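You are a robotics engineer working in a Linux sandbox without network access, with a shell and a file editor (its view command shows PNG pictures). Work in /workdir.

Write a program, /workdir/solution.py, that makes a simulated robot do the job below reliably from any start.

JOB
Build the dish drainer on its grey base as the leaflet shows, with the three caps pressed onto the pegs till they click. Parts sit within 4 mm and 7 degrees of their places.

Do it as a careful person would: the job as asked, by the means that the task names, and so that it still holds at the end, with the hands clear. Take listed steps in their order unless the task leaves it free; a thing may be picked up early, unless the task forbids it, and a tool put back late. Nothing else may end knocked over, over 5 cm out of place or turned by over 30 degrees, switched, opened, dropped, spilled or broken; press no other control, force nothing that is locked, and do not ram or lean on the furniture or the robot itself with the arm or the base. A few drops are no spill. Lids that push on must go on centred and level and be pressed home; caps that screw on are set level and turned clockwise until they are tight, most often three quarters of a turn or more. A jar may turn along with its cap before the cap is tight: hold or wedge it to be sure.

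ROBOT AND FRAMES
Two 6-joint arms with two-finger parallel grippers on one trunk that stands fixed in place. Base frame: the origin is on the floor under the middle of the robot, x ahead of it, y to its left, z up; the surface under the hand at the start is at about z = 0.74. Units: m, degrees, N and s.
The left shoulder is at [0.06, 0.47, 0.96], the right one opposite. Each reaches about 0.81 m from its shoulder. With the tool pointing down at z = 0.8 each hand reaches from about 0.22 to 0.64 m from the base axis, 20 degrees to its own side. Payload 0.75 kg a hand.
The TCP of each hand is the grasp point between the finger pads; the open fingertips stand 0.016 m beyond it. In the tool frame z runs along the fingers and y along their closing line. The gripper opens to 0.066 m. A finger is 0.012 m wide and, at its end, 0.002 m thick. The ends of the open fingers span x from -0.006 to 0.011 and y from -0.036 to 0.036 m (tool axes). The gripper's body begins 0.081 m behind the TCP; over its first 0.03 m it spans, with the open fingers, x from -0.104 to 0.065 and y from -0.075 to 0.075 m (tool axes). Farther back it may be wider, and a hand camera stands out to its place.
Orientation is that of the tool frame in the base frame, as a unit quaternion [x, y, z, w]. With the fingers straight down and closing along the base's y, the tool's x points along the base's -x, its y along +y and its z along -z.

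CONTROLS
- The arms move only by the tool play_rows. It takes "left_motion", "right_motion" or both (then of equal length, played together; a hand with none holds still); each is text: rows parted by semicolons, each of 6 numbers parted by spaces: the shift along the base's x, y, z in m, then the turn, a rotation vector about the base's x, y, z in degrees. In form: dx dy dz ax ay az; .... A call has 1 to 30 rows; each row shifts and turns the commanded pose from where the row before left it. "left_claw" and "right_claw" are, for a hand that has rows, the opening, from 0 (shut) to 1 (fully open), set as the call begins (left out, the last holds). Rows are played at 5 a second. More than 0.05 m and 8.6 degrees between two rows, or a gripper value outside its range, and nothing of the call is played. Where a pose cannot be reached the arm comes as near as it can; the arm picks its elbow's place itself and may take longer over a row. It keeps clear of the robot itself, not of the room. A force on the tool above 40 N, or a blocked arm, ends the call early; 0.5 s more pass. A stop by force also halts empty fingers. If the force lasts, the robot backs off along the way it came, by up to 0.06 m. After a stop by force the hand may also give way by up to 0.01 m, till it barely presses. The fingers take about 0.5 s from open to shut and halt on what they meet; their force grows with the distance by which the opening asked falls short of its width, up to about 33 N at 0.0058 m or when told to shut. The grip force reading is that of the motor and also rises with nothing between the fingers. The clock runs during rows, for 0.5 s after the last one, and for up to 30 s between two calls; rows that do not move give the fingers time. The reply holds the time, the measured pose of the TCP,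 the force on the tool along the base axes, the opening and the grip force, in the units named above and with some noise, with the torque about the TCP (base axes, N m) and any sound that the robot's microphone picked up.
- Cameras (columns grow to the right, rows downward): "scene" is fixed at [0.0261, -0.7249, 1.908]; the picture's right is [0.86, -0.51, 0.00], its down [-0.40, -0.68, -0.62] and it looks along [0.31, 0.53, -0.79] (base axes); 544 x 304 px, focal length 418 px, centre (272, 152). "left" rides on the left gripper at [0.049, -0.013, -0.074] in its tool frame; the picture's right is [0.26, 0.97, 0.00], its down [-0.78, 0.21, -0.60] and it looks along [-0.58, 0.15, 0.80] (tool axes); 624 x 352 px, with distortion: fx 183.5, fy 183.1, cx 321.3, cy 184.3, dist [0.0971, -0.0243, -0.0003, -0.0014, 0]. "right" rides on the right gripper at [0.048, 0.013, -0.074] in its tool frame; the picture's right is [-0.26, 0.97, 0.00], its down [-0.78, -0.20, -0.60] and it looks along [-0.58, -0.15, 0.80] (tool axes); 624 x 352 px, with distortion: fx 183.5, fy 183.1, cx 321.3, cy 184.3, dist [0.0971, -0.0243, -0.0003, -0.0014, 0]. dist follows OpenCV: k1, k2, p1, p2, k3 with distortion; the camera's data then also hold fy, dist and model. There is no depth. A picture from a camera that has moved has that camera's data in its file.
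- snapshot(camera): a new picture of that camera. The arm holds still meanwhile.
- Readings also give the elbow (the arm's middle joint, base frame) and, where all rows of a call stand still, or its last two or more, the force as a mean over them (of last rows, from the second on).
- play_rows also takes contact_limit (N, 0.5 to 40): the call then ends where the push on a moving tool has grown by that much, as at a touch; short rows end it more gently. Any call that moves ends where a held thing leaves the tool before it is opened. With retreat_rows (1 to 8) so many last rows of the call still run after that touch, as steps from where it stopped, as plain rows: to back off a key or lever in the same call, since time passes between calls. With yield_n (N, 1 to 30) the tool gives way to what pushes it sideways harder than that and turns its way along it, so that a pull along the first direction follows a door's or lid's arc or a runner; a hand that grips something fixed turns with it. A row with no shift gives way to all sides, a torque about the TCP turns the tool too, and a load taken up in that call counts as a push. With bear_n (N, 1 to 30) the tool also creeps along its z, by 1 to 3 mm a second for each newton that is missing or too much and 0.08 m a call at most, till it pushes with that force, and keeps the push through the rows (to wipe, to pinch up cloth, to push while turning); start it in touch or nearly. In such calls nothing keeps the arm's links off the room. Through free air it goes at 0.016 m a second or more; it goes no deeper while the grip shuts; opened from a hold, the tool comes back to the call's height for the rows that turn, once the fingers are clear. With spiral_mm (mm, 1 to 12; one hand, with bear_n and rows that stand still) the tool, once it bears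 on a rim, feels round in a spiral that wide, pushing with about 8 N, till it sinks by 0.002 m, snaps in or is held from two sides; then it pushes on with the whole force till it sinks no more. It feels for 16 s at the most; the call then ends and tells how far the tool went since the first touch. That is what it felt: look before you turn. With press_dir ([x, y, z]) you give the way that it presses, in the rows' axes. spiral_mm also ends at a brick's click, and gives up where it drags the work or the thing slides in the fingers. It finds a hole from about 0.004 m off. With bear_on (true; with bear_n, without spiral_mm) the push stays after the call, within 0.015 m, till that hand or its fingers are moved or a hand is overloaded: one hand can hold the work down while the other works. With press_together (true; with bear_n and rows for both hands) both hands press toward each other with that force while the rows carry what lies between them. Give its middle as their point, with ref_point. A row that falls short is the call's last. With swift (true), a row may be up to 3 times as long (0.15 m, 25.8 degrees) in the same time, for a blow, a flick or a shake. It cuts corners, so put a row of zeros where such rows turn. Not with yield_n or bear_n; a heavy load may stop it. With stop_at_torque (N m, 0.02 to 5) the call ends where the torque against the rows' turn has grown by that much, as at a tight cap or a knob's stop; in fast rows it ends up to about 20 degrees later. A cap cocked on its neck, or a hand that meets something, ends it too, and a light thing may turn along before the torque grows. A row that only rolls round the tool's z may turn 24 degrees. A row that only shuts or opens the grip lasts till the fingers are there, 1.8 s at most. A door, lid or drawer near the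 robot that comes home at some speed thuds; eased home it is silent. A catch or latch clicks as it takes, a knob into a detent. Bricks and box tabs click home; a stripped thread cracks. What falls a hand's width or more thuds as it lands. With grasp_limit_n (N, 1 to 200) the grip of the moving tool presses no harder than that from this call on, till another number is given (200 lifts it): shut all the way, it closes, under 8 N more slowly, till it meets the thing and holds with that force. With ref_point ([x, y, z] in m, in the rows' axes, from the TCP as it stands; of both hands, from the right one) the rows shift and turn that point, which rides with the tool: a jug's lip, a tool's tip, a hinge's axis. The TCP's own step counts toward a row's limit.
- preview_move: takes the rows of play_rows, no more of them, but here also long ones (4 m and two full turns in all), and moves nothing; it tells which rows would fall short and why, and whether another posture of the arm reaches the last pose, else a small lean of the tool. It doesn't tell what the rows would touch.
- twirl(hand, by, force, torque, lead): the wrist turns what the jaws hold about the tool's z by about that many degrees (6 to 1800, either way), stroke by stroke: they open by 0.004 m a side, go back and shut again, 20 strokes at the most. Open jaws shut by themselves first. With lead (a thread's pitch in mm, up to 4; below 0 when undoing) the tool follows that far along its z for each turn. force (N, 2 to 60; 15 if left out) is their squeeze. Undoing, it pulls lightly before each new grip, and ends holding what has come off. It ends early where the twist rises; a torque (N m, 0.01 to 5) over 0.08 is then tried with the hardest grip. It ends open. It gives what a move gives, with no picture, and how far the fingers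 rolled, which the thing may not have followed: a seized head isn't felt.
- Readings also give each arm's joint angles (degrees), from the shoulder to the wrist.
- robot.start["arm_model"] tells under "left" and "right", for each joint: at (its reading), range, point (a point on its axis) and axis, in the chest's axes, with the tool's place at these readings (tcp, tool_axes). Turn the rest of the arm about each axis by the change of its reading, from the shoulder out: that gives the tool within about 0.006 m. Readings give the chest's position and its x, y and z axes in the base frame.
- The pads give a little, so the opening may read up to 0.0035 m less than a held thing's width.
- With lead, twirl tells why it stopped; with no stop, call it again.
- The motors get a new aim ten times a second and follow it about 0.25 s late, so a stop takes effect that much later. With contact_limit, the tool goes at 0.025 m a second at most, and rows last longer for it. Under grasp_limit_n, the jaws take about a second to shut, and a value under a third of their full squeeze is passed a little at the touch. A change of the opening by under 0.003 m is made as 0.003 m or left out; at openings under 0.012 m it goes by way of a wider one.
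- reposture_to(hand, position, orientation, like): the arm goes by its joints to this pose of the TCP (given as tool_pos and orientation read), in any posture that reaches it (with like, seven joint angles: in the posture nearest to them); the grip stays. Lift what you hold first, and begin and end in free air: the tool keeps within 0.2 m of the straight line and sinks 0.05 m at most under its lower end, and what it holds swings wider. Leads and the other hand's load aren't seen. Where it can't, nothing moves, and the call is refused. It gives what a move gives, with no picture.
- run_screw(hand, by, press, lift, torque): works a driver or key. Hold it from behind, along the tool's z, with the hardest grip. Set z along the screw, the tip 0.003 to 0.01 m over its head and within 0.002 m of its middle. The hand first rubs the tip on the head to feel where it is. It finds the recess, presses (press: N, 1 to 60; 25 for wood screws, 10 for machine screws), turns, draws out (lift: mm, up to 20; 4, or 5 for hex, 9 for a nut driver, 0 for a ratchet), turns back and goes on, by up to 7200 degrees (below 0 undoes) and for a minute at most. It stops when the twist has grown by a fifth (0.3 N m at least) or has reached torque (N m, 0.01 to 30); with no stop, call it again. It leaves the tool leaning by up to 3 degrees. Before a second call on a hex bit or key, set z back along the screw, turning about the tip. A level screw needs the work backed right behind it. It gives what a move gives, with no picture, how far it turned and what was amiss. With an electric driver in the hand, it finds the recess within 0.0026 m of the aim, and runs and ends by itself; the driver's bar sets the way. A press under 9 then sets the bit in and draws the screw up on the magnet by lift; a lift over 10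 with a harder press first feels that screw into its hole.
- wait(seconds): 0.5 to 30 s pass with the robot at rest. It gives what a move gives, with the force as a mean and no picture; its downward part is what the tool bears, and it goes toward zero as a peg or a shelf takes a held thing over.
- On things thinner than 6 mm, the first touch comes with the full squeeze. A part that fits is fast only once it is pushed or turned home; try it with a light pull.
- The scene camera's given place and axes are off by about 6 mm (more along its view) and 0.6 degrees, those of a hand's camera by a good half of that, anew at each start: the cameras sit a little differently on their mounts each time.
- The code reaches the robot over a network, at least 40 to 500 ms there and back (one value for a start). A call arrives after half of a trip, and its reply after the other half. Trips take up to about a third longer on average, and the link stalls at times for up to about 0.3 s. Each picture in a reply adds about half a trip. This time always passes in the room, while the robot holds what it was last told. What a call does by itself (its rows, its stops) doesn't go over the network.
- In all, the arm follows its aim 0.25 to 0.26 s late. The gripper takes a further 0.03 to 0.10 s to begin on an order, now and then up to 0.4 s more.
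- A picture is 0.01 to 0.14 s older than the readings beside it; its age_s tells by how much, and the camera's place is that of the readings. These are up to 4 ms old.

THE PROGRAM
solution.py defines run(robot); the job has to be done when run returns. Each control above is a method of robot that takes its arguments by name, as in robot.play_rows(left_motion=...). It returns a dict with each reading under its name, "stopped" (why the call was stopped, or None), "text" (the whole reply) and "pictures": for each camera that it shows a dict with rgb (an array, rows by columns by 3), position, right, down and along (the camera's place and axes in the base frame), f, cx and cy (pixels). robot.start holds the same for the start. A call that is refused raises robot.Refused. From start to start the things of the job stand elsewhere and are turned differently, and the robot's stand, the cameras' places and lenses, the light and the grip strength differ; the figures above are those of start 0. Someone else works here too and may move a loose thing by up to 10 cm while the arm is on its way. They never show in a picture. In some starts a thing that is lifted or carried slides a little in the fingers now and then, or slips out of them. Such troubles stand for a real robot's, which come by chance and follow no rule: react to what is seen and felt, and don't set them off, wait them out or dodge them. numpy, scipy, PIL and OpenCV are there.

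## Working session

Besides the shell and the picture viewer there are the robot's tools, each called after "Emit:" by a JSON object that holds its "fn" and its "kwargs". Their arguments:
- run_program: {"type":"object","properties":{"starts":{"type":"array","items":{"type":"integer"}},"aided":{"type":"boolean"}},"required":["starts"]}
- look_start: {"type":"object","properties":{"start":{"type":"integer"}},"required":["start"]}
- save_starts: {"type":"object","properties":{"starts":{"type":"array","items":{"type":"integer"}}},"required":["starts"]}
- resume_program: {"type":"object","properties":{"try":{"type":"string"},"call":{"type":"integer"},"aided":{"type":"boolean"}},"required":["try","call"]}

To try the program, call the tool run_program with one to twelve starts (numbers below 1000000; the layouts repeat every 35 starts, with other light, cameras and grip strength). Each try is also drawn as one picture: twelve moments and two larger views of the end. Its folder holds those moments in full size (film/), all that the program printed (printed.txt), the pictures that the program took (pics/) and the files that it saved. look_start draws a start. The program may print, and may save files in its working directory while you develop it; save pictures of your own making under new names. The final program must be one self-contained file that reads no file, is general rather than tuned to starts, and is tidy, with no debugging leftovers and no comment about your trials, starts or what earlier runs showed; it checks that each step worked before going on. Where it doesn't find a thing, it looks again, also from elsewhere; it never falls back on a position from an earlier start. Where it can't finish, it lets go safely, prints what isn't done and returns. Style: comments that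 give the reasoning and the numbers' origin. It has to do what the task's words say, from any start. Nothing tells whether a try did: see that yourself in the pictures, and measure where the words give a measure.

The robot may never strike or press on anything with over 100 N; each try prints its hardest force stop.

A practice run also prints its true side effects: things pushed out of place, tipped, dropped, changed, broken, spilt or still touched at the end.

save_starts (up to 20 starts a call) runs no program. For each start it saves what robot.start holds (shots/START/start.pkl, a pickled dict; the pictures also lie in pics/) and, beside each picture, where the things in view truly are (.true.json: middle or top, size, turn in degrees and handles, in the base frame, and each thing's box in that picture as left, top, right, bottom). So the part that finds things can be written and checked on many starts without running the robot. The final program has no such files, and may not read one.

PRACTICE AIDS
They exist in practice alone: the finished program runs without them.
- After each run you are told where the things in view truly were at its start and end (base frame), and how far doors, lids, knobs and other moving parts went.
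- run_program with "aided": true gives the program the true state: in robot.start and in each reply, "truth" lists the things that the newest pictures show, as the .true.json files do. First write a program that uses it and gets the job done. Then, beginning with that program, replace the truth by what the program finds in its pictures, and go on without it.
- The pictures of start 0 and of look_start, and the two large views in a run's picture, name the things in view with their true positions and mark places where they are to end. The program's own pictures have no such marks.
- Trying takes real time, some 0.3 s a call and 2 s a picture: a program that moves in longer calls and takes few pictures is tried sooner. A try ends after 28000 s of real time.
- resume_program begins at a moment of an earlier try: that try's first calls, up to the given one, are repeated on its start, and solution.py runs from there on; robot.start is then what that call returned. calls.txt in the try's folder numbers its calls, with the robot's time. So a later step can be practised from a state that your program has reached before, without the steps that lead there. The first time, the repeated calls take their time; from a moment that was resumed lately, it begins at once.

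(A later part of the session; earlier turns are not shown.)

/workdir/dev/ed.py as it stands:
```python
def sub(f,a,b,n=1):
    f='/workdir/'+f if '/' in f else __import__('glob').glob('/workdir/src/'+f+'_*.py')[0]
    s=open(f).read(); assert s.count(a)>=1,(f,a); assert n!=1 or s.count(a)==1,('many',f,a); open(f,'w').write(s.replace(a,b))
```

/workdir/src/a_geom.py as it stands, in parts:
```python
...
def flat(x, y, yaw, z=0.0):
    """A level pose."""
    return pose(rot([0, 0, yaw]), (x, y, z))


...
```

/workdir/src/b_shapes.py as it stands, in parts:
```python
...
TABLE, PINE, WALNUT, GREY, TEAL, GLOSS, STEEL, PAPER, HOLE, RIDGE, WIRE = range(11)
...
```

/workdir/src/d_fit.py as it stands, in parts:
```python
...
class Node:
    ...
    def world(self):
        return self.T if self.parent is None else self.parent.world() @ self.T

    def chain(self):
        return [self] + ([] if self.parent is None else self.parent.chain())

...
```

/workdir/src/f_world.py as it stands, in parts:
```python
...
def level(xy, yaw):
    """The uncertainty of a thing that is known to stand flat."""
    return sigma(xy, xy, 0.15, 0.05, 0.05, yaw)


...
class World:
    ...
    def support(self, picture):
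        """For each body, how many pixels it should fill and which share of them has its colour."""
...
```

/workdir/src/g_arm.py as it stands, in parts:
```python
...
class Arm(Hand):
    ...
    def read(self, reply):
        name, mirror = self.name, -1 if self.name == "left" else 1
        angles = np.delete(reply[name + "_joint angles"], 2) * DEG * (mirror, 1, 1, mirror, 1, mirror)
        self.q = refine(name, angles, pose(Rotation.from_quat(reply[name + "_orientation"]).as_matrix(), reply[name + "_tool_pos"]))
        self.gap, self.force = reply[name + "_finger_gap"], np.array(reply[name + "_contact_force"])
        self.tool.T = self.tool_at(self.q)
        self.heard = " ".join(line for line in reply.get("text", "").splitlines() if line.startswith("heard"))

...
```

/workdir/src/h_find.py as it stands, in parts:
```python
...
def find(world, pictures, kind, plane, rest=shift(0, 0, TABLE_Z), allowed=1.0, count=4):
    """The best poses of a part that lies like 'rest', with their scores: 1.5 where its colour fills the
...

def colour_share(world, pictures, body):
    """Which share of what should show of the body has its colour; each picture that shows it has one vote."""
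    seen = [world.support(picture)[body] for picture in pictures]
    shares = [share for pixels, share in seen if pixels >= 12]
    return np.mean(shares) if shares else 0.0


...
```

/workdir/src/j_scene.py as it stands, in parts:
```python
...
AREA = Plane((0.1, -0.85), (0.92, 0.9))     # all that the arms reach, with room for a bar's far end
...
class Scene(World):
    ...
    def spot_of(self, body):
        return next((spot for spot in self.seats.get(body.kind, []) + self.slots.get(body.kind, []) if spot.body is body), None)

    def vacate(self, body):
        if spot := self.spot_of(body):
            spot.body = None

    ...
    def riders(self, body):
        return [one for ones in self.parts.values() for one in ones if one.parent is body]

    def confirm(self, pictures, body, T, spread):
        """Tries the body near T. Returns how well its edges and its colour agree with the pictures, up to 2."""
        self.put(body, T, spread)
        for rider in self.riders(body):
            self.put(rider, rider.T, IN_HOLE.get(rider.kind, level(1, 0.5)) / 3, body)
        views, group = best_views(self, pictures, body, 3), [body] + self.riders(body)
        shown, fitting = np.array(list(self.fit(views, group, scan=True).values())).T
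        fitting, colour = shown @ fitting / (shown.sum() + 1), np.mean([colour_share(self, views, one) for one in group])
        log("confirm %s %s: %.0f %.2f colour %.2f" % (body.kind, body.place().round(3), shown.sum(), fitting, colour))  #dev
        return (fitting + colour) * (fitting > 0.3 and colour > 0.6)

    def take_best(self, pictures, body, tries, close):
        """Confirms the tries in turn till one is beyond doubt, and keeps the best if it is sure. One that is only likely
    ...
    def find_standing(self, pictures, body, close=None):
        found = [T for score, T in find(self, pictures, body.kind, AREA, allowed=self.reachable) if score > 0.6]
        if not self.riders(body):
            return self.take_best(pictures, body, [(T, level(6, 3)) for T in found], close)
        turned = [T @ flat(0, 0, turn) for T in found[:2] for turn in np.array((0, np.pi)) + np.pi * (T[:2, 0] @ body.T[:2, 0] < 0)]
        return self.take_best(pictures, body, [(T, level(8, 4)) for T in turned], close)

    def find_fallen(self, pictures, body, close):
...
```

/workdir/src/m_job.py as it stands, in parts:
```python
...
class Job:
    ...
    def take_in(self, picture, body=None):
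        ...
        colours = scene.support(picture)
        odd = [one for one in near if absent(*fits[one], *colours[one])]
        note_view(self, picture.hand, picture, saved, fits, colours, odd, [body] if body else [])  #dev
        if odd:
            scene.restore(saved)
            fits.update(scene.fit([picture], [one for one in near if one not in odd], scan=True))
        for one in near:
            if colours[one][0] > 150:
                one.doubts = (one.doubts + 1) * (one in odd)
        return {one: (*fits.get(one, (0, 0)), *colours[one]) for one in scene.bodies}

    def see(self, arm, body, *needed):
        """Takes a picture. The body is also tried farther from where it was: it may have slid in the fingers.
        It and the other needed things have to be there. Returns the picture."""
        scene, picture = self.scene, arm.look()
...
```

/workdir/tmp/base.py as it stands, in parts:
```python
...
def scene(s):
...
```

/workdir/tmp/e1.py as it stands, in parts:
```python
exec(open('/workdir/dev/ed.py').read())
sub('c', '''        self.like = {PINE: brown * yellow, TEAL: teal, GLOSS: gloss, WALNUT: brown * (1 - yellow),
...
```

```bash
cd /workdir; cat src/f_world.py; cat dev/harness.py dev/main.py dev/drop.py dev/replay.py
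```

```text
# ----------------------------------------------------------------------------
# What is known: the poses of the parts and the errors of both arms, with one
# covariance over all of them (an iterated Kalman filter on the edges seen).
# ----------------------------------------------------------------------------
TABLE_Z = 0.74


def sigma(x, y, z, rx, ry, rz):
    """Six standard deviations, given in mm and degrees."""
    return np.array([x * MM, y * MM, z * MM, rx * DEG, ry * DEG, rz * DEG])


def level(xy, yaw):
    """The uncertainty of a thing that is known to stand flat."""
    return sigma(xy, xy, 0.15, 0.05, 0.05, yaw)


def adjoint(T):
    """Takes a twist in the frame T to the frame of T's parent."""
    R, (x, y, z) = T[:3, :3], T[:3, 3]
    return np.block([[R, np.array([[0, -z, y], [z, 0, -x], [-y, x, 0]]) @ R], [np.zeros((3, 3)), R]])


class Hand:
    """Where a hand truly is. The task puts it some millimetres and degrees off its readings; an offset for
    each joint and for the arm's base explains that to 0.5 mm and 0.08 degrees, and 'slack' holds the rest."""
    SLACK = sigma(0.5, 0.5, 0.5, 0.08, 0.08, 0.08)

    def __init__(self, world, name, start):
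        self.world, self.name = world, name
        model = start["arm_model"][name]
        read = pose(Rotation.from_matrix(np.array(model["tool_axes"]).T).as_matrix(),
                    np.add(model["tcp"], start["chest position"]))
        self.given_mount = inv(read) @ Picture(start["pictures"][name]).given
        self.tool = Node(name + " tool", read)
        self.base = world.add(Node(name + " base", shift(*SHOULDER[name])), sigma(7, 4, 3, 0.3, 0.3, 0.3))
        self.offsets = world.add(Angles(name + " offsets", np.zeros(6)), np.array([1.2, 0.6, 0.6, 3, 2, 2.8]) * DEG)
        self.slack = world.add(Node(name + " slack", np.eye(4)), self.SLACK)
        self.camera = world.add(Node(name + " camera", self.given_mount, self.tool), sigma(2, 2, 3.5, 0.25, 0.25, 0.25))
        self.q, self.gap = inverse(name, read), start[name + "_finger_gap"]
        self.last_seen, self.whites = read, []

    def tool_at(self, q):
        return self.base.T @ shift(*-SHOULDER[self.name]) @ forward(self.name, q + self.offsets.T)[0] @ self.slack.T

    def nominal(self, T):
        """The true pose T as an arm without errors in base and slack would have to take it."""
        return shift(*SHOULDER[self.name]) @ inv(self.base.T) @ T @ inv(self.slack.T)

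    def angles_for(self, T, near=None):
        return inverse(self.name, self.nominal(T), near) - self.offsets.T

    def sensitivity(self, q):
        """The tool's own twist for a change of the base, of the offsets and of the slack."""
        true_q = q + self.offsets.T
        R = forward(self.name, true_q)[0][:3, :3]
        return {self.base: adjoint(inv(self.tool.T) @ self.base.T),
                self.offsets: np.kron(np.eye(2), R.T) @ jacobian(self.name, true_q), self.slack: np.eye(6)}

    def forget_slack(self):
        """The slack holds for one neighbourhood: it fades over 0.15 m or 40 degrees."""
        way = untwist(inv(self.last_seen) @ self.tool.T)
        keep = np.exp(-np.linalg.norm(way[:3]) / 0.15 - np.linalg.norm(way[3:]) / (40 * DEG) - 0.03)
        self.slack.T = twist(keep * untwist(self.slack.T))
        self.world.loosen(self.slack, self.SLACK * np.sqrt(1 - keep ** 2), keep)
        self.last_seen = self.tool.T


class World:
    """'bodies' are the things whose place is known; 'scenery' only stands in the way of hands and eyes."""

    def __init__(self):
        self.index, self.P, self.hands, self.bodies, self.scenery = {}, np.zeros((0, 0)), {}, [], []

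    def add(self, node, spread):
        self.index[node] = len(self.index)
        self.P = np.pad(self.P, (0, 6))
        self.loosen(node, spread)
        return node

    def block(self, node):
        return slice(6 * self.index[node], 6 * self.index[node] + 6)

    def loosen(self, node, spread, keep=1.0, axes=None):
        """Adds uncertainty, along the node's own axes or those of the frame 'axes' (given in the node's frame)."""
        b = self.block(node)
        self.P[b] *= keep
        self.P[:, b] *= keep
        A = np.eye(6) if axes is None else adjoint(axes)
        self.P[b, b] += A @ np.diag(np.square(spread)) @ A.T

    def put(self, node, T, spread, parent=None, axes=None):
        """Starts the node afresh at T under 'parent'."""
        node.T, node.parent = T, parent
        self.loosen(node, spread, 0.0, axes)
        self.bodies = [body for body in self.bodies if body is not node] + [node]

    def forget(self, node):
        self.bodies = [body for body in self.bodies if node not in body.chain()]

    def turn_round(self, node):
        """Takes the other end of a symmetric thing for its front."""
        b, signs = self.block(node), np.array([-1, -1, 1, -1, -1, 1])
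        node.T = node.T @ flat(0, 0, np.pi)
        self.P[b] *= signs[:, None]
        self.P[:, b] *= signs

    def spread(self, node):
        return np.sqrt(np.diag(self.P)[self.block(node)])

    def save(self):
        return {node: (node.T, node.parent) for node in self.index}, self.P.copy(), self.bodies

    def restore(self, saved):
        for node, (T, parent) in saved[0].items():
            node.T, node.parent = T, parent
        self.P, self.bodies = saved[1].copy(), saved[2]
        self.pose_hands()

    def shift_from(self, saved, x):
        for node, i in self.index.items():
            node.T = node.moved(saved[0][node][0], x[6 * i:6 * i + 6])

    def pose_hands(self, picture=None):
        """Sets the hands as they stood for that picture, or as they stand now."""
        for name, hand in self.hands.items():
            hand.tool.T = hand.tool_at(hand.q if picture is None else picture.angles[name])

    def take(self, hand, data):
        """Makes a picture ready for use."""
        picture = Picture(data)
        hand.q = refine(hand.name, hand.q, picture.given @ inv(hand.given_mount))
        picture.hand, picture.gap = hand, hand.gap
        picture.angles = {name: h.q.copy() for name, h in self.hands.items()}
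        self.pose_hands()
        hand.forget_slack()
        self.pose_hands()
        self.prepare(picture)
        return picture

    def prepare(self, picture):
        hand = picture.hand
        C = hand.camera.world()
        picture.free[:] = True
        picture.hide(fingers(round(picture.gap / MM)), hand.camera.T, 4 + int(2.5 * self.spread(hand.camera)[:2].max() / MM))
        for other in self.hands.values():
            seen_from = inv(other.tool.T) @ C
            if other is not hand and np.linalg.norm(seen_from[:3, 3]) < 0.55:
                picture.hide(fingers(round(other.gap / MM)) + PALM, seen_from, 4)
        rays = picture.coarse_rays() @ C[:3, :3].T
        x, y, _ = (C[:3, 3] + rays * ((TABLE_Z - C[2, 3]) / np.minimum(rays[:, 2:], -1e-3))).T
        bare = (np.abs(x - 0.52) < 0.24) & (np.abs(y) < 0.6)
        bare[bare] = np.isinf(cast([body for body in self.bodies if body.shape.material == GREY], C[:3, 3], rays[bare])[0])
        picture.classify(picture.full_size(bare) > 0, hand.whites)

    def render(self, picture, shrink=0.0):
        """Depth, material and body for every second pixel."""
        self.pose_hands(picture)
        C = picture.hand.camera.world()
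        return cast(self.bodies + self.scenery, C[:3, 3], picture.coarse_rays() @ C[:3, :3].T, shrink)

    def support(self, picture):
        """For each body, how many pixels it should fill and which share of them has its colour."""
        bodies, (_, material, which) = self.bodies, self.render(picture, 1.5 * MM)
        pixels, coloured = np.zeros((2, len(bodies)))
        for kind, like in picture.like.items():
            m = (material == kind) & picture.free[::2, ::2].ravel()
            pixels += 4 * np.bincount(which[m], minlength=len(bodies))
            coloured += 4 * np.bincount(which[m], like[::2, ::2].ravel()[m] > 0.3, len(bodies))
        self.pose_hands()
        return {body: (n, k / max(n, 1)) for body, n, k in zip(bodies, pixels, coloured)}

    def rows(self, outline):
        """How far each edge point moves along its normal with each of the unknowns."""
        hands = list(self.hands.values())
        columns = {**self.index, **{hand.tool: len(self.index) + i for i, hand in enumerate(hands)}}
        J = outline.jacobian(columns)
        for hand in hands:
            of_tool = J[:, 6 * columns[hand.tool]:6 * columns[hand.tool] + 6]
            if of_tool.any():
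                for node, M in hand.sensitivity(outline.picture.angles[hand.name]).items():
                    J[:, self.block(node)] += of_tool @ M
        return J[:, :len(self.P)]

    def outline(self, picture, bodies):
        self.pose_hands(picture)
        outline = Outline(picture, picture.hand.camera, bodies, self.bodies)
        outline.locate()
        return outline

    def blur(self, J, P=None):
        """How unsure each point's place is, in pixels."""
        return np.sqrt(np.maximum(((J @ (self.P if P is None else P)) * J).sum(1), 0))

    def doubt(self, body, points, covariance=None):
        """How unsure these points of the body are across its axis, against its parent."""
        P = self.P[self.block(body), self.block(body)] if covariance is None else covariance
        return max(np.sqrt(np.trace(A @ P @ A.T) / 2) for point in points for A in [adjoint(shift(*-np.array(point)))[:2]])

    def foresee(self, picture, body, T):
        """The covariance that a held body would be left with after a picture like this one from the tool pose T."""
        picture.hand.tool.T = T
        outline = Outline(picture, picture.hand.camera, [body], self.bodies)
        outline.locate()
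        J = outline.jacobian({body: 0})
        self.pose_hands()
        P = self.P[self.block(body), self.block(body)]
        return np.linalg.solve(np.eye(6) + P @ J.T @ (J * (2 * outline.weight * ~outline.creases())[:, None]), P)

    def scan(self, pictures, bodies):
        """Where the expectation is too vague for the nearest edge to be the right one: tries many poses
        within it against all edges near by, and draws the next ones round the best."""
        views = []
        for picture in pictures:
            o = self.outline(picture, bodies)
            if len(o.P) > 5:
                J = self.rows(o)
                s, score, _ = o.evidence(np.clip(3 * self.blur(J).max(), 3, 45))
                views.append((J, s[0], score * (o.weight * ~o.creases())[:, None]))
        if not views:
            return np.zeros(len(self.P))
        values, vectors = np.linalg.eigh(self.P)
        root = vectors * np.sqrt(np.maximum(values, 0))
        _, reach, ways = np.linalg.svd(np.vstack([v[0] for v in views]) @ root, full_matrices=False)
        basis = root @ ways[:8].T
        scale = reach[0] / np.sqrt(sum(len(v[0]) for v in views))
        random, mean, spread = np.random.default_rng(0), np.zeros(basis.shape[1]), np.eye(basis.shape[1])
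        for width in np.geomspace(max(scale / 4, 0.7), 0.7, 5):
            z = random.multivariate_normal(mean, spread, 1200)
            z[0] = mean
            total = -0.15 * (z ** 2).sum(1)
            for J, first, score in views:
                wide = ndimage.gaussian_filter1d(ndimage.maximum_filter1d(score, int(2 * width) | 1, axis=1), width, axis=1)
                at = np.rint(2 * (z @ (J @ basis).T - first)).astype(int)
                total += np.pad(wide, ((0, 0), (1, 1)))[np.arange(len(J)), np.clip(at + 1, 0, wide.shape[1] + 1)].sum(1)
            best = z[np.argsort(-total)[:40]]
            mean = best[0]
            spread = (best - mean).T @ (best - mean) / len(best) + 1e-6 * np.eye(len(mean))
        return basis @ mean

    def fit(self, pictures, bodies, scan=False, guess=None):
        """Takes the bodies' edges in. Returns for each body how much of it shows, and which share of that fits."""
        if not bodies:
            return {}
        saved, eye = self.save(), np.eye(len(self.P))
        x = self.scan(pictures, bodies) if scan else np.zeros(len(eye)) if guess is None else guess
        self.shift_from(saved, x)
        H, outlines, widest = np.zeros_like(eye), [], 6.0 if scan or guess is not None else 14.0
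        for narrowing in range(6):
            outlines = [o for o in (self.outline(p, bodies) for p in pictures) if len(o.P) > 2]
            for o in outlines:
                self.pose_hands(o.picture)
                o.reach = np.clip(3 * self.blur(self.rows(o)) + 1.5, 2, max(widest, 2))
                o.match(o.reach)
            for iteration in range(3):
                H, g = np.zeros_like(eye), np.zeros(len(eye))
                for o in outlines:
                    self.pose_hands(o.picture)
                    o.locate()
                    J, e, c = self.rows(o), o.residual(), np.maximum(o.reach / (2 + 1.5 * iteration), 0.45)
                    w = o.strength * o.weight / (c * (1 + (e / c) ** 2)) ** 2 * np.where(o.creases(), 0.15 * (o.reach < 3), 1)
                    H += J.T @ (J * w[:, None])
                    g += J.T @ (w * e)
                x = np.linalg.solve(eye + self.P @ H, self.P @ (g + H @ x))
                self.shift_from(saved, x)
            widest = 0.55 * max((np.percentile(o.reach, 90) for o in outlines), default=0)
            if widest < 1.2 and narrowing:
                break
        self.P = np.linalg.solve(eye + self.P @ H, self.P)
        self.P = (self.P + self.P.T) / 2
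        shown, fitting = np.zeros((2, len(bodies)))
        for o in outlines:
            self.pose_hands(o.picture)
            o.locate()
            weight = o.weight * ~o.creases()
            shown += np.bincount(o.owner, weight, len(bodies))
            fitting += np.bincount(o.owner, weight * (np.abs(o.residual()) < 0.9) * (o.strength > 0.12), len(bodies))
        self.outlines = outlines
        self.pose_hands()
        return {body: (n, k / max(n, 1e-6)) for body, n, k in zip(bodies, shown, fitting)}

    def refit(self, pictures, before, spreads):
        """Fits everything anew to all these pictures at once, from what was known of the hands 'before' them.
        That outvotes an early mistake, which would stay in a fit picture by picture."""
        guess, self.P = np.zeros(len(self.P)), before[1].copy()
        for node in self.index:
            if node in self.bodies:
                self.loosen(node, spreads(node), 0.0)
            elif node.kind is None:
                old = before[0][node][0]
                guess[self.block(node)], node.T = node.T - old if isinstance(node, Angles) else untwist(inv(old) @ node.T), old
        return self.fit(pictures, self.bodies, guess=guess)

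    def fit_mount(self, hand, pictures):
        """Finds the camera's place on the hand from the open fingers. In the mean of several pictures
        they stay sharp while the background blurs."""
        grey = cv2.GaussianBlur(np.mean([p.rgb.mean(2) for p in pictures], 0), (0, 0), 0.6)
        lens, edges = pictures[0], np.repeat(FINGER_EDGES, (4, 14, 14), 0)
        along = np.r_[np.linspace(0.2, 0.8, 4), np.linspace(0.08, 0.92, 14), np.linspace(0.08, 0.92, 14)][:, None]
        points = edges[:, 0] + along * (edges[:, 1] - edges[:, 0]) + (0, lens.gap / 2, 0)
        points, ahead = (np.vstack([p, p * (1, -1, 1)]) for p in (points, points + 0.001 * (edges[:, 1] - edges[:, 0])))
        side = np.repeat([1, -1], len(edges))[:, None]
        b, saved = self.block(hand.camera), self.save()

        def pixels(x, which=points):
            return lens.project(apply(inv(saved[0][hand.camera][0] @ twist(x)), which))[0]

        def contrast(uv, normal):
            """How much lighter it is just outside the finger than just inside."""
            out, inside = ((uv + k * normal).astype(np.float32) for k in (0.5, -0.5))
            return np.maximum(cv2.remap(grey, out[..., 0], out[..., 1], cv2.INTER_LINEAR)
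                              - cv2.remap(grey, inside[..., 0], inside[..., 1], cv2.INTER_LINEAR), 0)

        x, H, eye = np.zeros(len(self.P)), np.zeros_like(self.P), np.eye(len(self.P))
        normal = unit(pixels(x[b], ahead) - pixels(x[b]))[:, ::-1] * (-1, 1) * side
        # A millimetre is 2.5 px this close, so the search begins on a grid over three sigmas.
        grid = np.array(list(itertools.product(np.arange(-7, 7.1, 0.7), np.arange(-7, 7.1, 0.7), np.arange(-10, 11, 2)))) * MM
        seen = lens.project((apply(inv(hand.camera.T), points) - grid[:, None]).reshape(-1, 3))[0].reshape(len(grid), -1, 2)
        rise = contrast(seen, 3 * normal)
        x[b][:3] = grid[np.argmax((rise / (rise + 25)).sum(1))]
        for reach in (4, 3, 2, 2):
            uv = pixels(x[b])
            s = np.arange(-2 * reach - 1, 2 * reach + 2) / 2
            rise = contrast(uv[:, None] + s[:, None] * normal[:, None], normal[:, None])
            best = np.argmax((rise * np.exp(-0.5 * (s / reach) ** 2))[:, 1:-1], 1) + 1
            lo, top, hi = (rise[np.arange(len(best)), best + i] for i in (-1, 0, 1))
            goal = uv + (s[best] + np.clip(0.25 * (lo - hi) / np.minimum(lo - 2 * top + hi, -1e-6), -0.5, 0.5))[:, None] * normal
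            J = np.stack([((pixels(x[b] + 1e-6 * d) - uv) * normal).sum(1) * 1e6 for d in np.eye(6)], 1)
            for iteration in range(3):
                e, c = ((goal - pixels(x[b])) * normal).sum(1), max(0.5, reach / (2 + 1.5 * iteration))
                w = 0.2 * top / (top + 8) / (c * (1 + (e / c) ** 2)) ** 2
                H[b, b], g = J.T @ (J * w[:, None]), np.zeros(len(x))
                g[b] = J.T @ (w * e)
                x = np.linalg.solve(eye + self.P @ H, self.P @ (g + H @ x))
        share = np.mean(np.abs(e) < 0.8)
        if share > 0.7:
            self.shift_from(saved, x)
            self.P = np.linalg.solve(eye + self.P @ H, self.P)
            self.pose_hands()
        return share


# ---- development harness ----
import pickle, os, time, io, traceback
np.set_printoptions(suppress=True, linewidth=200, precision=3)
U = np.r_[[1000] * 3, [1 / DEG] * 3]
LOG, DEV = [], dict(robot=None, files=False)
def log(*a):
    r = DEV['robot']; LOG.append(('%d ' % r.n if r else '') + ' '.join(' '.join(str(v).split()) if isinstance(v, np.ndarray) else str(v) for v in a).replace('[ ', '[').replace(' ]', ']'))
    if DEV['files']: open('log.txt', 'a').write(LOG[-1] + '\n')
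class Rec:
    def __init__(s, robot, n=0):
        s.r, s.start, s.Refused, s.n, s.log, s.truth, s.last = robot, robot.start, robot.Refused, n, [], [], {}
    def __getattr__(s, name):
        def call(**kw):
            r = getattr(s.r, name)(**kw); s.n += 1; s.last = r
            if r.get('truth') and name == 'snapshot': s.truth = r['truth']
            s.log.append((s.n, name, kw, {k: v for k, v in r.items() if k != 'pictures'}))
            more = [l for l in r['text'].split('\n') if not l.startswith(('left_', 'right_', 'chest', 't:')) and 'joints allow' not in l]
            if more and name != 'snapshot': log('  !!', ' | '.join(more)[:300])
            return r
        return call
def shared():
    d = {k: v for k, v in globals().items() if isinstance(v, type) and v.__module__ == Job.__module__}
    d.update({'S' + k: v for k, v in SHAPES.items()}); d.update({'K' + k: v for k, v in KINDS.items()}); d['robot'] = DEV['robot']
    return d
def dumps(job):
    ids = {id(v): k for k, v in shared().items()}; f = io.BytesIO(); p = pickle.Pickler(f); p.persistent_id = lambda o: ids.get(id(o))
    job.scene.outlines = []; p.dump(job); return f.getvalue()
def loads(b):
    u = pickle.Unpickler(io.BytesIO(b)); u.persistent_load = shared().__getitem__; return u.load()
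def upgrade(job):
    for a in job.arms.values(): a.__dict__.setdefault('whites', []); a.__dict__.setdefault('failed', []); a.__dict__.setdefault('hold', None)
    job.scene.__dict__.setdefault('margin', 0.0015); job.__dict__.setdefault('sweeps', 1); job.__dict__.setdefault('tray_set', True)
    for b in job.scene.index: b.__dict__.setdefault('doubts', 0); b.__dict__.setdefault('quality', 2.0)
    job.scene.__dict__.setdefault('scenery', [])
    job.scene.__dict__.setdefault('reachable', (AREA.xy[..., 0] > job.scene.edge) & (FROM_SHOULDERS.min(0) < 0.8))
def checkpoint(job, name):
    job.mark = name
    if DEV['files']:
        open('ck%04d.pkl' % DEV['robot'].n, 'wb').write(dumps(job)); pickle.dump(DEV['robot'].log, open('log.pkl', 'wb'))
    log('CK', name, 't', DEV['robot'].last.get('t'))
def describe(arm, T):
    q = inverse(arm.name, T) / DEG
    return 'reach %.3f lean %.0f q456 %.0f %.0f %.0f' % (np.linalg.norm(wrist_of(arm.name, T)), np.arccos(np.clip(-T[2, 2], -1, 1)) / DEG, *q[3:])
def relative_spread(w, arm, body, spot):
    pts = [(-.038, 0, 0), (.038, 0, 0)] if body.kind == 'hoop' else [(0, 0, 0)]
    def f(): w.pose_hands(); return (apply(body.world(), pts) - apply(spot.goal(), pts))[:, :2].ravel()
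    saved, f0 = w.save(), f(); nodes = [body, arm.slack, arm.offsets, arm.base, w.tray] + [s.body for s in spot.supports if s.body]; J = np.zeros((len(f0), len(w.P)))
    for n in nodes:
        for i in range(6):
            T = n.T; n.T = n.moved(T, np.eye(6)[i] * 1e-5); J[:, w.block(n).start + i] = (f() - f0) * 1e5; n.T = T
    w.pose_hands(); return (np.sqrt(np.diag(J @ w.P @ J.T)) * 1000).round(1)
def DRAW(o, k=2):
    im = cv2.resize(o.picture.rgb.astype(np.uint8)[..., ::-1], None, fx=k, fy=k, interpolation=cv2.INTER_CUBIC)
    for uv, e, st in zip(o.uv, o.residual(), o.strength):
        cv2.circle(im, tuple(np.rint(((uv + .5) * k - .5) * 16).astype(int)), 10, (255, 0, 255) if st < .15 else (0, 255, 0) if abs(e) < .9 else (0, 0, 255), -1, cv2.LINE_AA, 4)
    return im
MIDDLE = dict(tray=10, bearer=13, hoop=49, peg=55, cap=9, cup=44.5, holder=12); MIDDLE['hoop rail'] = 14; MIDDLE['peg rail'] = 21.5
def versus(b):
    X = b.world(); c = apply(X, (0, 0, MIDDLE[b.kind] * MM)); ts = [t for t in DEV['robot'].truth if TKIND.get(t['name'], t['name']) == b.kind]
    if not ts: return ''
    t = min(ts, key=lambda t: np.linalg.norm(c - t['centre'])); d = (c - t['centre']) * 1000
    return ' T(%.0f %.0f %.0f y%.1f t%.0f)' % (*d, wrap(yaw_of(X) / DEG - t['yaw'], 90) * (b.kind not in ('peg', 'cap', 'cup')), np.arccos(np.clip(X[2, 2], -1, 1)) / DEG - t['tilt'])
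def note_view(job, arm, picture, saved, fits, colours, odd, needed):
    w = job.scene
    if DEV['files']: cv2.imwrite('v%04d.jpg' % getattr(picture, 'n', DEV['robot'].n), DRAW(w.outlines[0]) if w.outlines else picture.rgb[..., ::-1].astype(np.uint8), [1, 85])
    after, T1 = w.save(), arm.camera.world(); w.restore(saved); T0 = arm.camera.world(); w.restore(after); needed = [b for b in needed if b in saved[0]]
    log('   see', (untwist(inv(T0) @ T1) * U).round(1)[:3], *['%s %s %d/%.2f c%.2f' % (b.kind, ' '.join(str((untwist(inv(saved[0][b][0]) @ b.T) * U).round(1)).split()), *fits.get(b, (0, 0)), colours.get(b, (0, 0))[1]) + versus(b) for b in needed], 'tray' + versus(w.tray),
        *['ODD %s %d/%.2f c%d/%.2f' % (b.kind, *fits[b], *colours[b]) for b in odd])
TKIND = {'drainer base': 'tray', 'notched bearer': 'bearer', 'plate hoop': 'hoop', 'glass peg': 'peg', 'cutlery cup': 'cup', 'peg cap': 'cap', 'hoop holder': 'holder'}
def judge(truth):
    B = [(k, flat(*t['centre'][:2], (t['yaw'] + (90 if k in ('bearer', 'hoop') else 0)) * DEG, t['centre'][2] - MIDDLE.get(k, 0) * MM)) for t in truth for k in [TKIND.get(t['name'], t['name'])]]
    tray = [T for k, T in B if k == 'tray']
    if not tray: return 'no truth'
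    res = []
    for turn in (0, np.pi):
        out = []
        for k, T in B:
            if k in KINDS:
                e = min(((untwist(inv(tray[0] @ flat(0, 0, turn) @ S) @ T)[:3] * 1000) for S in dict(STEPS)[k]), key=np.linalg.norm); out.append((k, np.linalg.norm(e)))
        res.append(out)
    out = min(res, key=lambda o: sum(min(e, 20) for _, e in o))
    return 'JUDGE %s ' % ('ok' if max(e for _, e in out) < 3.5 else 'BAD') + ' '.join('%s%s%.1f' % (k[0], k[-1], e) for k, e in out)
def dev_run(robot):
    t = time.process_time(); DEV['files'] = True; pickle.dump(robot.start, open('start.pkl', 'wb'))
    r = DEV['robot'] = Rec(robot); resume = robot.start.get('t', 0) > 0
    try:
        if resume:
            f = open('/workdir/dev/resume.txt').read().strip(); r.n = int(f[-8:-4]); job = loads(open('/workdir/runs/' + f, 'rb').read()); upgrade(job); job.resume()
        else: Job(r).run()
    except Exception:
        log(traceback.format_exc()); print(traceback.format_exc()[-300:])
    pickle.dump(r.log, open('log.pkl', 'wb')); r.snapshot(camera='scene')
    log(judge(r.truth), 'calls', r.n, 't', r.log[-2][3].get('t'), 'cpu %.0f' % (time.process_time() - t)); print(LOG[-1])
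def run(robot): dev_run(robot)
class Dropped(Exception): pass
def fly_and_drop(job, arm, T, fraction):
    through = arm.through
    def cut(poses, still=0, learn=True):
        if len(poses) > 1 and np.linalg.norm(poses[-1][:2, 3] - poses[0][:2, 3]) > 0.02:
            k = max(1, min(len(poses), int(round(fraction * len(poses)))))
            through(poses[:k]); arm.claw = min(1, (arm.gap + 0.02) / FULL_GAP); through(poses[k:k + 2] or poses[-1:], 3); raise Dropped()
        through(poses, still, learn)
    arm.through = cut
    try: job.travel(arm, T); arm.grip(arm.gap + 0.02, 5)
    except (Dropped, Stopped): pass
    finally: del arm.through
def drop_one(job, kind, fraction):
    scene = job.scene
    body, legs = next_route(scene, kind)
    hand, G, spot = legs[0]; arm = job.arms[hand]
    job.pick(arm, body, G)
    T = arm.pull_in(shift(0, 0, spot.entry + 0.03) @ spot.goal() @ job.best_turn(arm, body, spot) @ inv(body.T))
    fly_and_drop(job, arm, T, fraction)
    scene.lose(body); job.load[arm] = None
    log('DROP', kind, fraction, body.place().round(3))
    checkpoint(job, 'drop ' + kind)
    pictures = job.look_round(body.place())
    for p in pictures: job.take_in(p)
    clues = Clues(scene, pictures, SHAPES[kind])
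    found = sorted([clues.best_pose(p) for p in clues.peaks(body.place()[:2] - 0.2, body.place()[:2] + 0.2)], key=lambda f: -f[0])
    log('FOUND', [(round(float(s), 2), X[:3, 3].round(3).tolist()) for s, X in found])
    if found:
        X = found[0][1]; place = apply(X, SHAPES[kind].skin().mean(0))
        azimuth = np.arctan2(*(place - SHOULDER[arm.name])[1::-1])
        for aside, yaw in ((180, 0), (-90, 55), (90, -55)):
            job.take_in(job.view(arm, place + 0.03 * heading(azimuth + aside * DEG), azimuth / DEG + yaw, 0.17))
        scene.put(body, X, sigma(2, 2, 2, 3, 3, 3))
    log('DROPEND', kind); checkpoint(job, 'dropend')
    scene.parts[kind].remove(body)
def experiment(self):
    random = np.random.default_rng(int(1e4 * self.arms['left'].q[0]) % 1000)
    scene = self.scene
    def guarded(f, *a):
        for i in range(4):
            try:
                if i: self.recover()
                return f(*a)
            except (Trouble, Stopped) as e: log('TROUBLE', e); checkpoint(self, 'trouble')
        raise GiveUp('too many')
    def some(name, n):
        while sum(s.body is not None for s in scene.seats[name]) < n:
            checkpoint(self, name); body, legs = next_route(scene, name)
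            if not legs: raise GiveUp('no way ' + name)
            self.carry(body, legs)
    try:
        self.survey(); checkpoint(self, 'survey'); guarded(self.set_tray)
        for name, n in (('bearer', 2), ('hoop rail', 2), ('peg rail', 1), ('hoop', 2)): guarded(some, name, n)
        for kind in ('hoop', 'peg', 'cap', 'hoop', 'cap', 'cup', 'peg'):
            try: guarded(drop_one, self, kind, random.uniform(0.15, 1.1))
            except (GiveUp, IndexError) as e: log('SKIP', kind, repr(e))
    except GiveUp as e: log('GIVEUP', e)
Job.run = experiment
import sys,glob,os; sys.path.insert(0,'/workdir'); os.chdir('/workdir')
for f in sorted(glob.glob('/workdir/src/[a-y]_*.py'))+['dev/harness.py']: exec(compile(open(f).read(),f,'exec'))
from tools import *
def picture_data(f):
    d=json.load(open(f.replace('.png','.json'))); d['rgb']=cv2.imread(f)[...,::-1].copy(); return d
class Replay:
    class Refused(Exception): pass
    class End(BaseException): pass
    def __init__(s,run,after=0,until=10**6):
        s.log=[l for l in pickle.load(open(f'/workdir/runs/{run}/log.pkl','rb'))]; s.i=0; s.n=after; s.last={}; s.truth=[]
        s.start=pickle.load(open(f'/workdir/runs/{run}/start.pkl','rb')) if os.path.exists(f'/workdir/runs/{run}/start.pkl') else None
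        snaps=[l[0] for l in s.log if l[1]=='snapshot']
        files=sorted([f for f in glob.glob(f'/workdir/runs/{run}/pics/*.png') if '/000_' not in f and 'scene' not in f],key=lambda f:int(f.split('/')[-1].split('_')[0]))
        s.files=dict(zip(snaps,files if len(files)<=len(snaps) or s.log[0][0]==1 else files[-len(snaps):]))
        s.log=[l for l in s.log if after<l[0]<=until]; DEV['robot']=s; s.prev=None
    def __getattr__(s,name):
        if name.startswith('__'): raise AttributeError(name)
        def call(**kw):
            skipped=None
            while True:
                if s.i>=len(s.log): raise Replay.End()
                n,what,k,r=s.log[s.i]
                if what==name or what=='snapshot': break
                s.i+=1; skipped=r
            if skipped is not None:
                for arm in s.job.arms.values(): arm.read(skipped)
                s.prev=skipped
            if what!=name: return s.prev
            s.i+=1; r=dict(r); s.n=n; s.last=r
            if name=='snapshot': r['pictures']={k['camera']:picture_data(s.files[n])}; s.truth=r.get('truth',[])
            else: s.prev=r
            return r
        return call
def from_checkpoint(run,n,until=10**6):
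    r=Replay(run,n,until); r.job=loads(open(f'/workdir/runs/{run}/ck{n:04d}.pkl','rb').read()); return r.job
def from_checkpoint(run,n,until=10**6):
    r=Replay(run,n,until); r.job=loads(open(f'/workdir/runs/{run}/ck{n:04d}.pkl','rb').read())
    upgrade(r.job)
    return r.job
```

```bash
cd /workdir; cp -r src src_bak_1935; cat tmp/sv.py; grep -n "PALM\|def fingers\|^DIM\|DIM\[" -A0 src/*.py | cut -c1-170 | head -30; sed -n '/^def pointing/,/^$/p' src/a_geom.py; sed -n '/^PALM/,/^$/p' src/b_shapes.py; sed -n '/^def fingers/,/^$/p' src/b_shapes.py; grep -n "TROUBLE\|SEARCH\|confirm\|GIVEUP" runs/037_start93/log.txt | cut -c1-150 | head -20
```

```text
import sys; sys.path.insert(0,'/workdir/dev')
from replay import *
import time
LAY=pickle.load(open('dev/lay.pkl','rb'))
def survey_data(run):
    start=pickle.load(open(f'runs/{run}/start.pkl','rb')); log=pickle.load(open(f'runs/{run}/log.pkl','rb'))
    files=sorted(f for f in glob.glob(f'runs/{run}/pics/*.png') if '/000_' not in f and 'scene' not in f)
    class Rb: pass
    r=Rb(); r.start=start
    w=Scene(); w.hands={h:Arm(w,h,r) for h in HANDS}; P={h:[] for h in HANDS}
    for n,name,kw,rep in log:
        if name=='play_rows':
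            for a in w.hands.values(): a.read(rep)
        elif kw['camera']!='scene': P[kw['camera']].append(w.take(w.hands[kw['camera']],picture_data(files.pop(0))))
    return w,P
def err(T,kind,s):
    best=min((np.linalg.norm(T[:2,3]-t[:2,3]),i,t) for i,(k,t) in enumerate(LAY[s%35]) if k==kind)[2]
    return np.r_[(T[:2,3]-best[:2,3])*1000,wrap(yaw_of(T)-yaw_of(best),2*np.pi if kind in('peg rail','holder') else np.pi)/DEG].round(1)
def DRAW(o, k=2):
    im = cv2.resize(o.picture.rgb.astype(np.uint8)[..., ::-1], None, fx=k, fy=k, interpolation=cv2.INTER_CUBIC)
    for uv, e, st in zip(o.uv, o.residual(), o.strength):
        cv2.circle(im, tuple(np.rint(((uv + .5) * k - .5) * 16).astype(int)), 12, (255, 0, 255) if st < .15 else (0, 255, 0) if abs(e) < .9 else (0, 0, 255), -1, cv2.LINE_AA, 4)
    return im
src/b_shapes.py:9:DIM = dict(TRAY_L=325, TRAY_W=227.2, TRAY_H=19.8, TRAY_WALL=3, TRAY_FLOOR=6,
--
src/b_shapes.py:199:WIRE_R = DIM['WIRE_R'] * MM
--
src/b_shapes.py:221:PALM_BOX = np.array(list(itertools.product((-104, 65), (-75, 75), (-81, -111)))) * MM
src/b_shapes.py:222:PALM = [Hull(itertools.product((-18, 15), (-75, 75), (-71, -103))),
--
src/b_shapes.py:229:def fingers(gap_mm):
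--
src/f_world.py:151:                picture.hide(fingers(round(other.gap / MM)) + PALM, seen_from, 4)
--
src/i_plan.py:87:        hulls = fingers(round(gap / MM)) + PALM + ([] if load is None else [load])
--
src/i_plan.py:104:        x, y, z = np.vstack([corners] + [apply(T, PALM_BOX) for T in poses]).T
def pointing(yaw=0.0, tilt=0.0, roll=0.0):
    """A tool that points down with its camera at the back. 'tilt' swings its tips forward about their closing
    line, 'roll' swings them to the left, and 'yaw' then turns it all about the upright. In degrees."""
    return rot(UP * yaw * DEG) @ rot([roll * DEG, 0, 0]) @ rot([0, -tilt * DEG, 0]) @ np.diag([-1.0, 1, -1])
PALM_BOX = np.array(list(itertools.product((-104, 65), (-75, 75), (-81, -111)))) * MM
PALM = [Hull(itertools.product((-18, 15), (-75, 75), (-71, -103))),
        Hull((x, y, z) for y in (-27, 27) for x, z in ((57, -68), (67, -80), (54, -99), (15, -112), (15, -88))),
        Hull(itertools.product((-104, -28), (-30, 30), (-90, -145))),
        Hull([*itertools.product((-30, 26), (-35, 35), (-85,)), *itertools.product((-35, 35), (-35, 35), (-230,))])]

def fingers(gap_mm):
    return [Hull((x, side * (y + gap_mm / 2), z) for x, y, z in corners) for side in (1, -1) for corners in FINGER]
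3:37 confirm tray [0.63  0.104 0.74]: 127 0.74 colour 1.00
4:37 confirm holder [0.627 -0.195  0.74]: 331 0.14 colour 0.09
5:37 confirm holder [0.627 -0.194  0.74]: 347 0.91 colour 0.98
6:37 confirm hoop rail [0.444 0.147 0.74]: 91 0.82 colour 0.99
7:37 confirm hoop rail [0.581 0.446 0.74]: 71 0.89 colour 0.98
8:37 confirm peg rail [0.626 0.341 0.74]: 87 0.80 colour 1.00
9:37 confirm bearer [0.6   0.564 0.74]: 106 0.71 colour 1.00
10:37 confirm bearer [0.571 0.516 0.74]: 95 0.79 colour 1.00
11:37 confirm cup [0.441 -0.2    0.74]: 50 0.70 colour 1.00
12:37 confirm cap [0.482 -0.088  0.74]: 28 0.97 colour 0.97
13:37 confirm cap [0.496 -0.337  0.74]: 25 0.86 colour 0.86
14:37 confirm cap [0.43  -0.069  0.74]: 30 0.81 colour 1.00
390:642 SEARCH close ('tray', array([0.497, 0.134, 0.74]))
397:651 SEARCH wide ('tray', array([0.497, 0.134, 0.74]))
411:680 confirm tray [0.766 -0.593  0.74]: 319 0.06 colour 0.08
412:680 confirm tray [0.759 -0.593  0.74]: 271 0.07 colour 0.07
413:680 confirm tray [0.803 -0.593  0.74]: 309 0.07 colour 0.07
414:680 confirm tray [0.804 -0.591  0.74]: 273 0.06 colour 0.07
415:680 SEARCH wide ('tray', array([0.497, 0.134, 0.74]))
429:714 confirm tray [0.76  -0.595  0.74]: 405 0.04 colour 0.07
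```

```bash
cd /workdir; cat > tmp/ed1.py <<'EOF'
exec(open('/workdir/dev/ed.py').read())
# --- lost tray
sub('f', """            m = (material == kind) & picture.free[::2, ::2].ravel()
            pixels += 4 * np.bincount(which[m], minlength=len(bodies))
            coloured += 4 * np.bincount(which[m], like[::2, ::2].ravel()[m] > 0.3, len(bodies))
""", """            m = (material == kind) & picture.free[::2, ::2].ravel()
            black = (picture.light < -1.3) & (kind in (GREY, WALNUT))    # dark things show no hue in deep shade
            pixels += 4 * np.bincount(which[m], minlength=len(bodies))
            coloured += 4 * np.bincount(which[m], ((like > 0.3) | black)[::2, ::2].ravel()[m], len(bodies))
""")
sub('m', """                one.doubts = (one.doubts + 1) * (one in odd)
""", """                one.doubts = (one.doubts + 1) * (one in odd)
        for one in near:
            if one not in odd and np.prod(fits[one]) > 15:
                for carrier in scene.under(one):
                    carrier.doubts = 0
""")
sub('j', """    def vacate(self, body):""", """    def under(self, body):
        \"\"\"All that a part rests on. If it is in its place, so are they.\"\"\"
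        spot = self.spot_of(body)
        below = [seat.body for seat in spot.supports if seat.body] if spot else []
        return {*body.chain()[1:], *below}.union(*map(self.under, below))

    def vacate(self, body):""")
sub('h', """def colour_share(world, pictures, body):
    \"\"\"Which share of what should show of the body has its colour; each picture that shows it has one vote.\"\"\"
    seen = [world.support(picture)[body] for picture in pictures]
    shares = [share for pixels, share in seen if pixels >= 12]
""", """def colour_share(world, pictures, bodies):
    \"\"\"Which share of what should show of the bodies has their colour; each has a vote for each picture that shows it.\"\"\"
    seen = [support[body] for support in map(world.support, pictures) for body in bodies]
    shares = [share for pixels, share in seen if pixels >= 12]
""")
sub('j', "np.mean([colour_share(self, views, one) for one in group])", "colour_share(self, views, group)")
sub('j', """        found = [T for score, T in find(self, pictures, body.kind, AREA, allowed=self.reachable) if score > 0.6]
        if not self.riders(body):
            return self.take_best(pictures, body, [(T, level(6, 3)) for T in found], close)
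        turned = [T @ flat(0, 0, turn) for T in found[:2] for turn in np.array((0, np.pi)) + np.pi * (T[:2, 0] @ body.T[:2, 0] < 0)]
        return self.take_best(pictures, body, [(T, level(8, 4)) for T in turned], close)
""", """        \"\"\"A tray or a holder that was known has been pushed by 10 cm at most, and may not have moved at all.\"\"\"
        known = body in (self.tray, self.holder) and self.table is not None
        allowed = np.linalg.norm(AREA.xy - body.T[:2, 3], axis=-1) < 0.15 if known else self.reachable
        found = [T for score, T in find(self, pictures, body.kind, AREA, allowed=allowed) if score > 0.6 - 0.4 * known]
        if not known and not self.riders(body):
            return self.take_best(pictures, body, [(T, level(6, 3)) for T in found], close)
        turned = [T @ flat(0, 0, turn) for T in found[:2 + known] for turn in np.array((0, np.pi)[known:]) + np.pi * ((T[:2, 0] @ body.T[:2, 0] < 0) != known)]
        return self.take_best(pictures, body, [(T, level(8, 4)) for T in [body.T][:known] + turned], close)
""")
EOF
python3 tmp/ed1.py; grep -n "colour_share" src/*.py tmp/*.py dev/*.py | cut -c1-140
```

```text
src/h_find.py:164:def colour_share(world, pictures, bodies):
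src/j_scene.py:171:        fitting, colour = shown @ fitting / (shown.sum() + 1), colour_share(self, views, group)
tmp/ed1.py:25:sub('h', """def colour_share(world, pictures, body):
tmp/ed1.py:29:""", """def colour_share(world, pictures, bodies):
tmp/ed1.py:34:sub('j', "np.mean([colour_share(self, views, one) for one in group])", "colour_share(self, views, group)")
```

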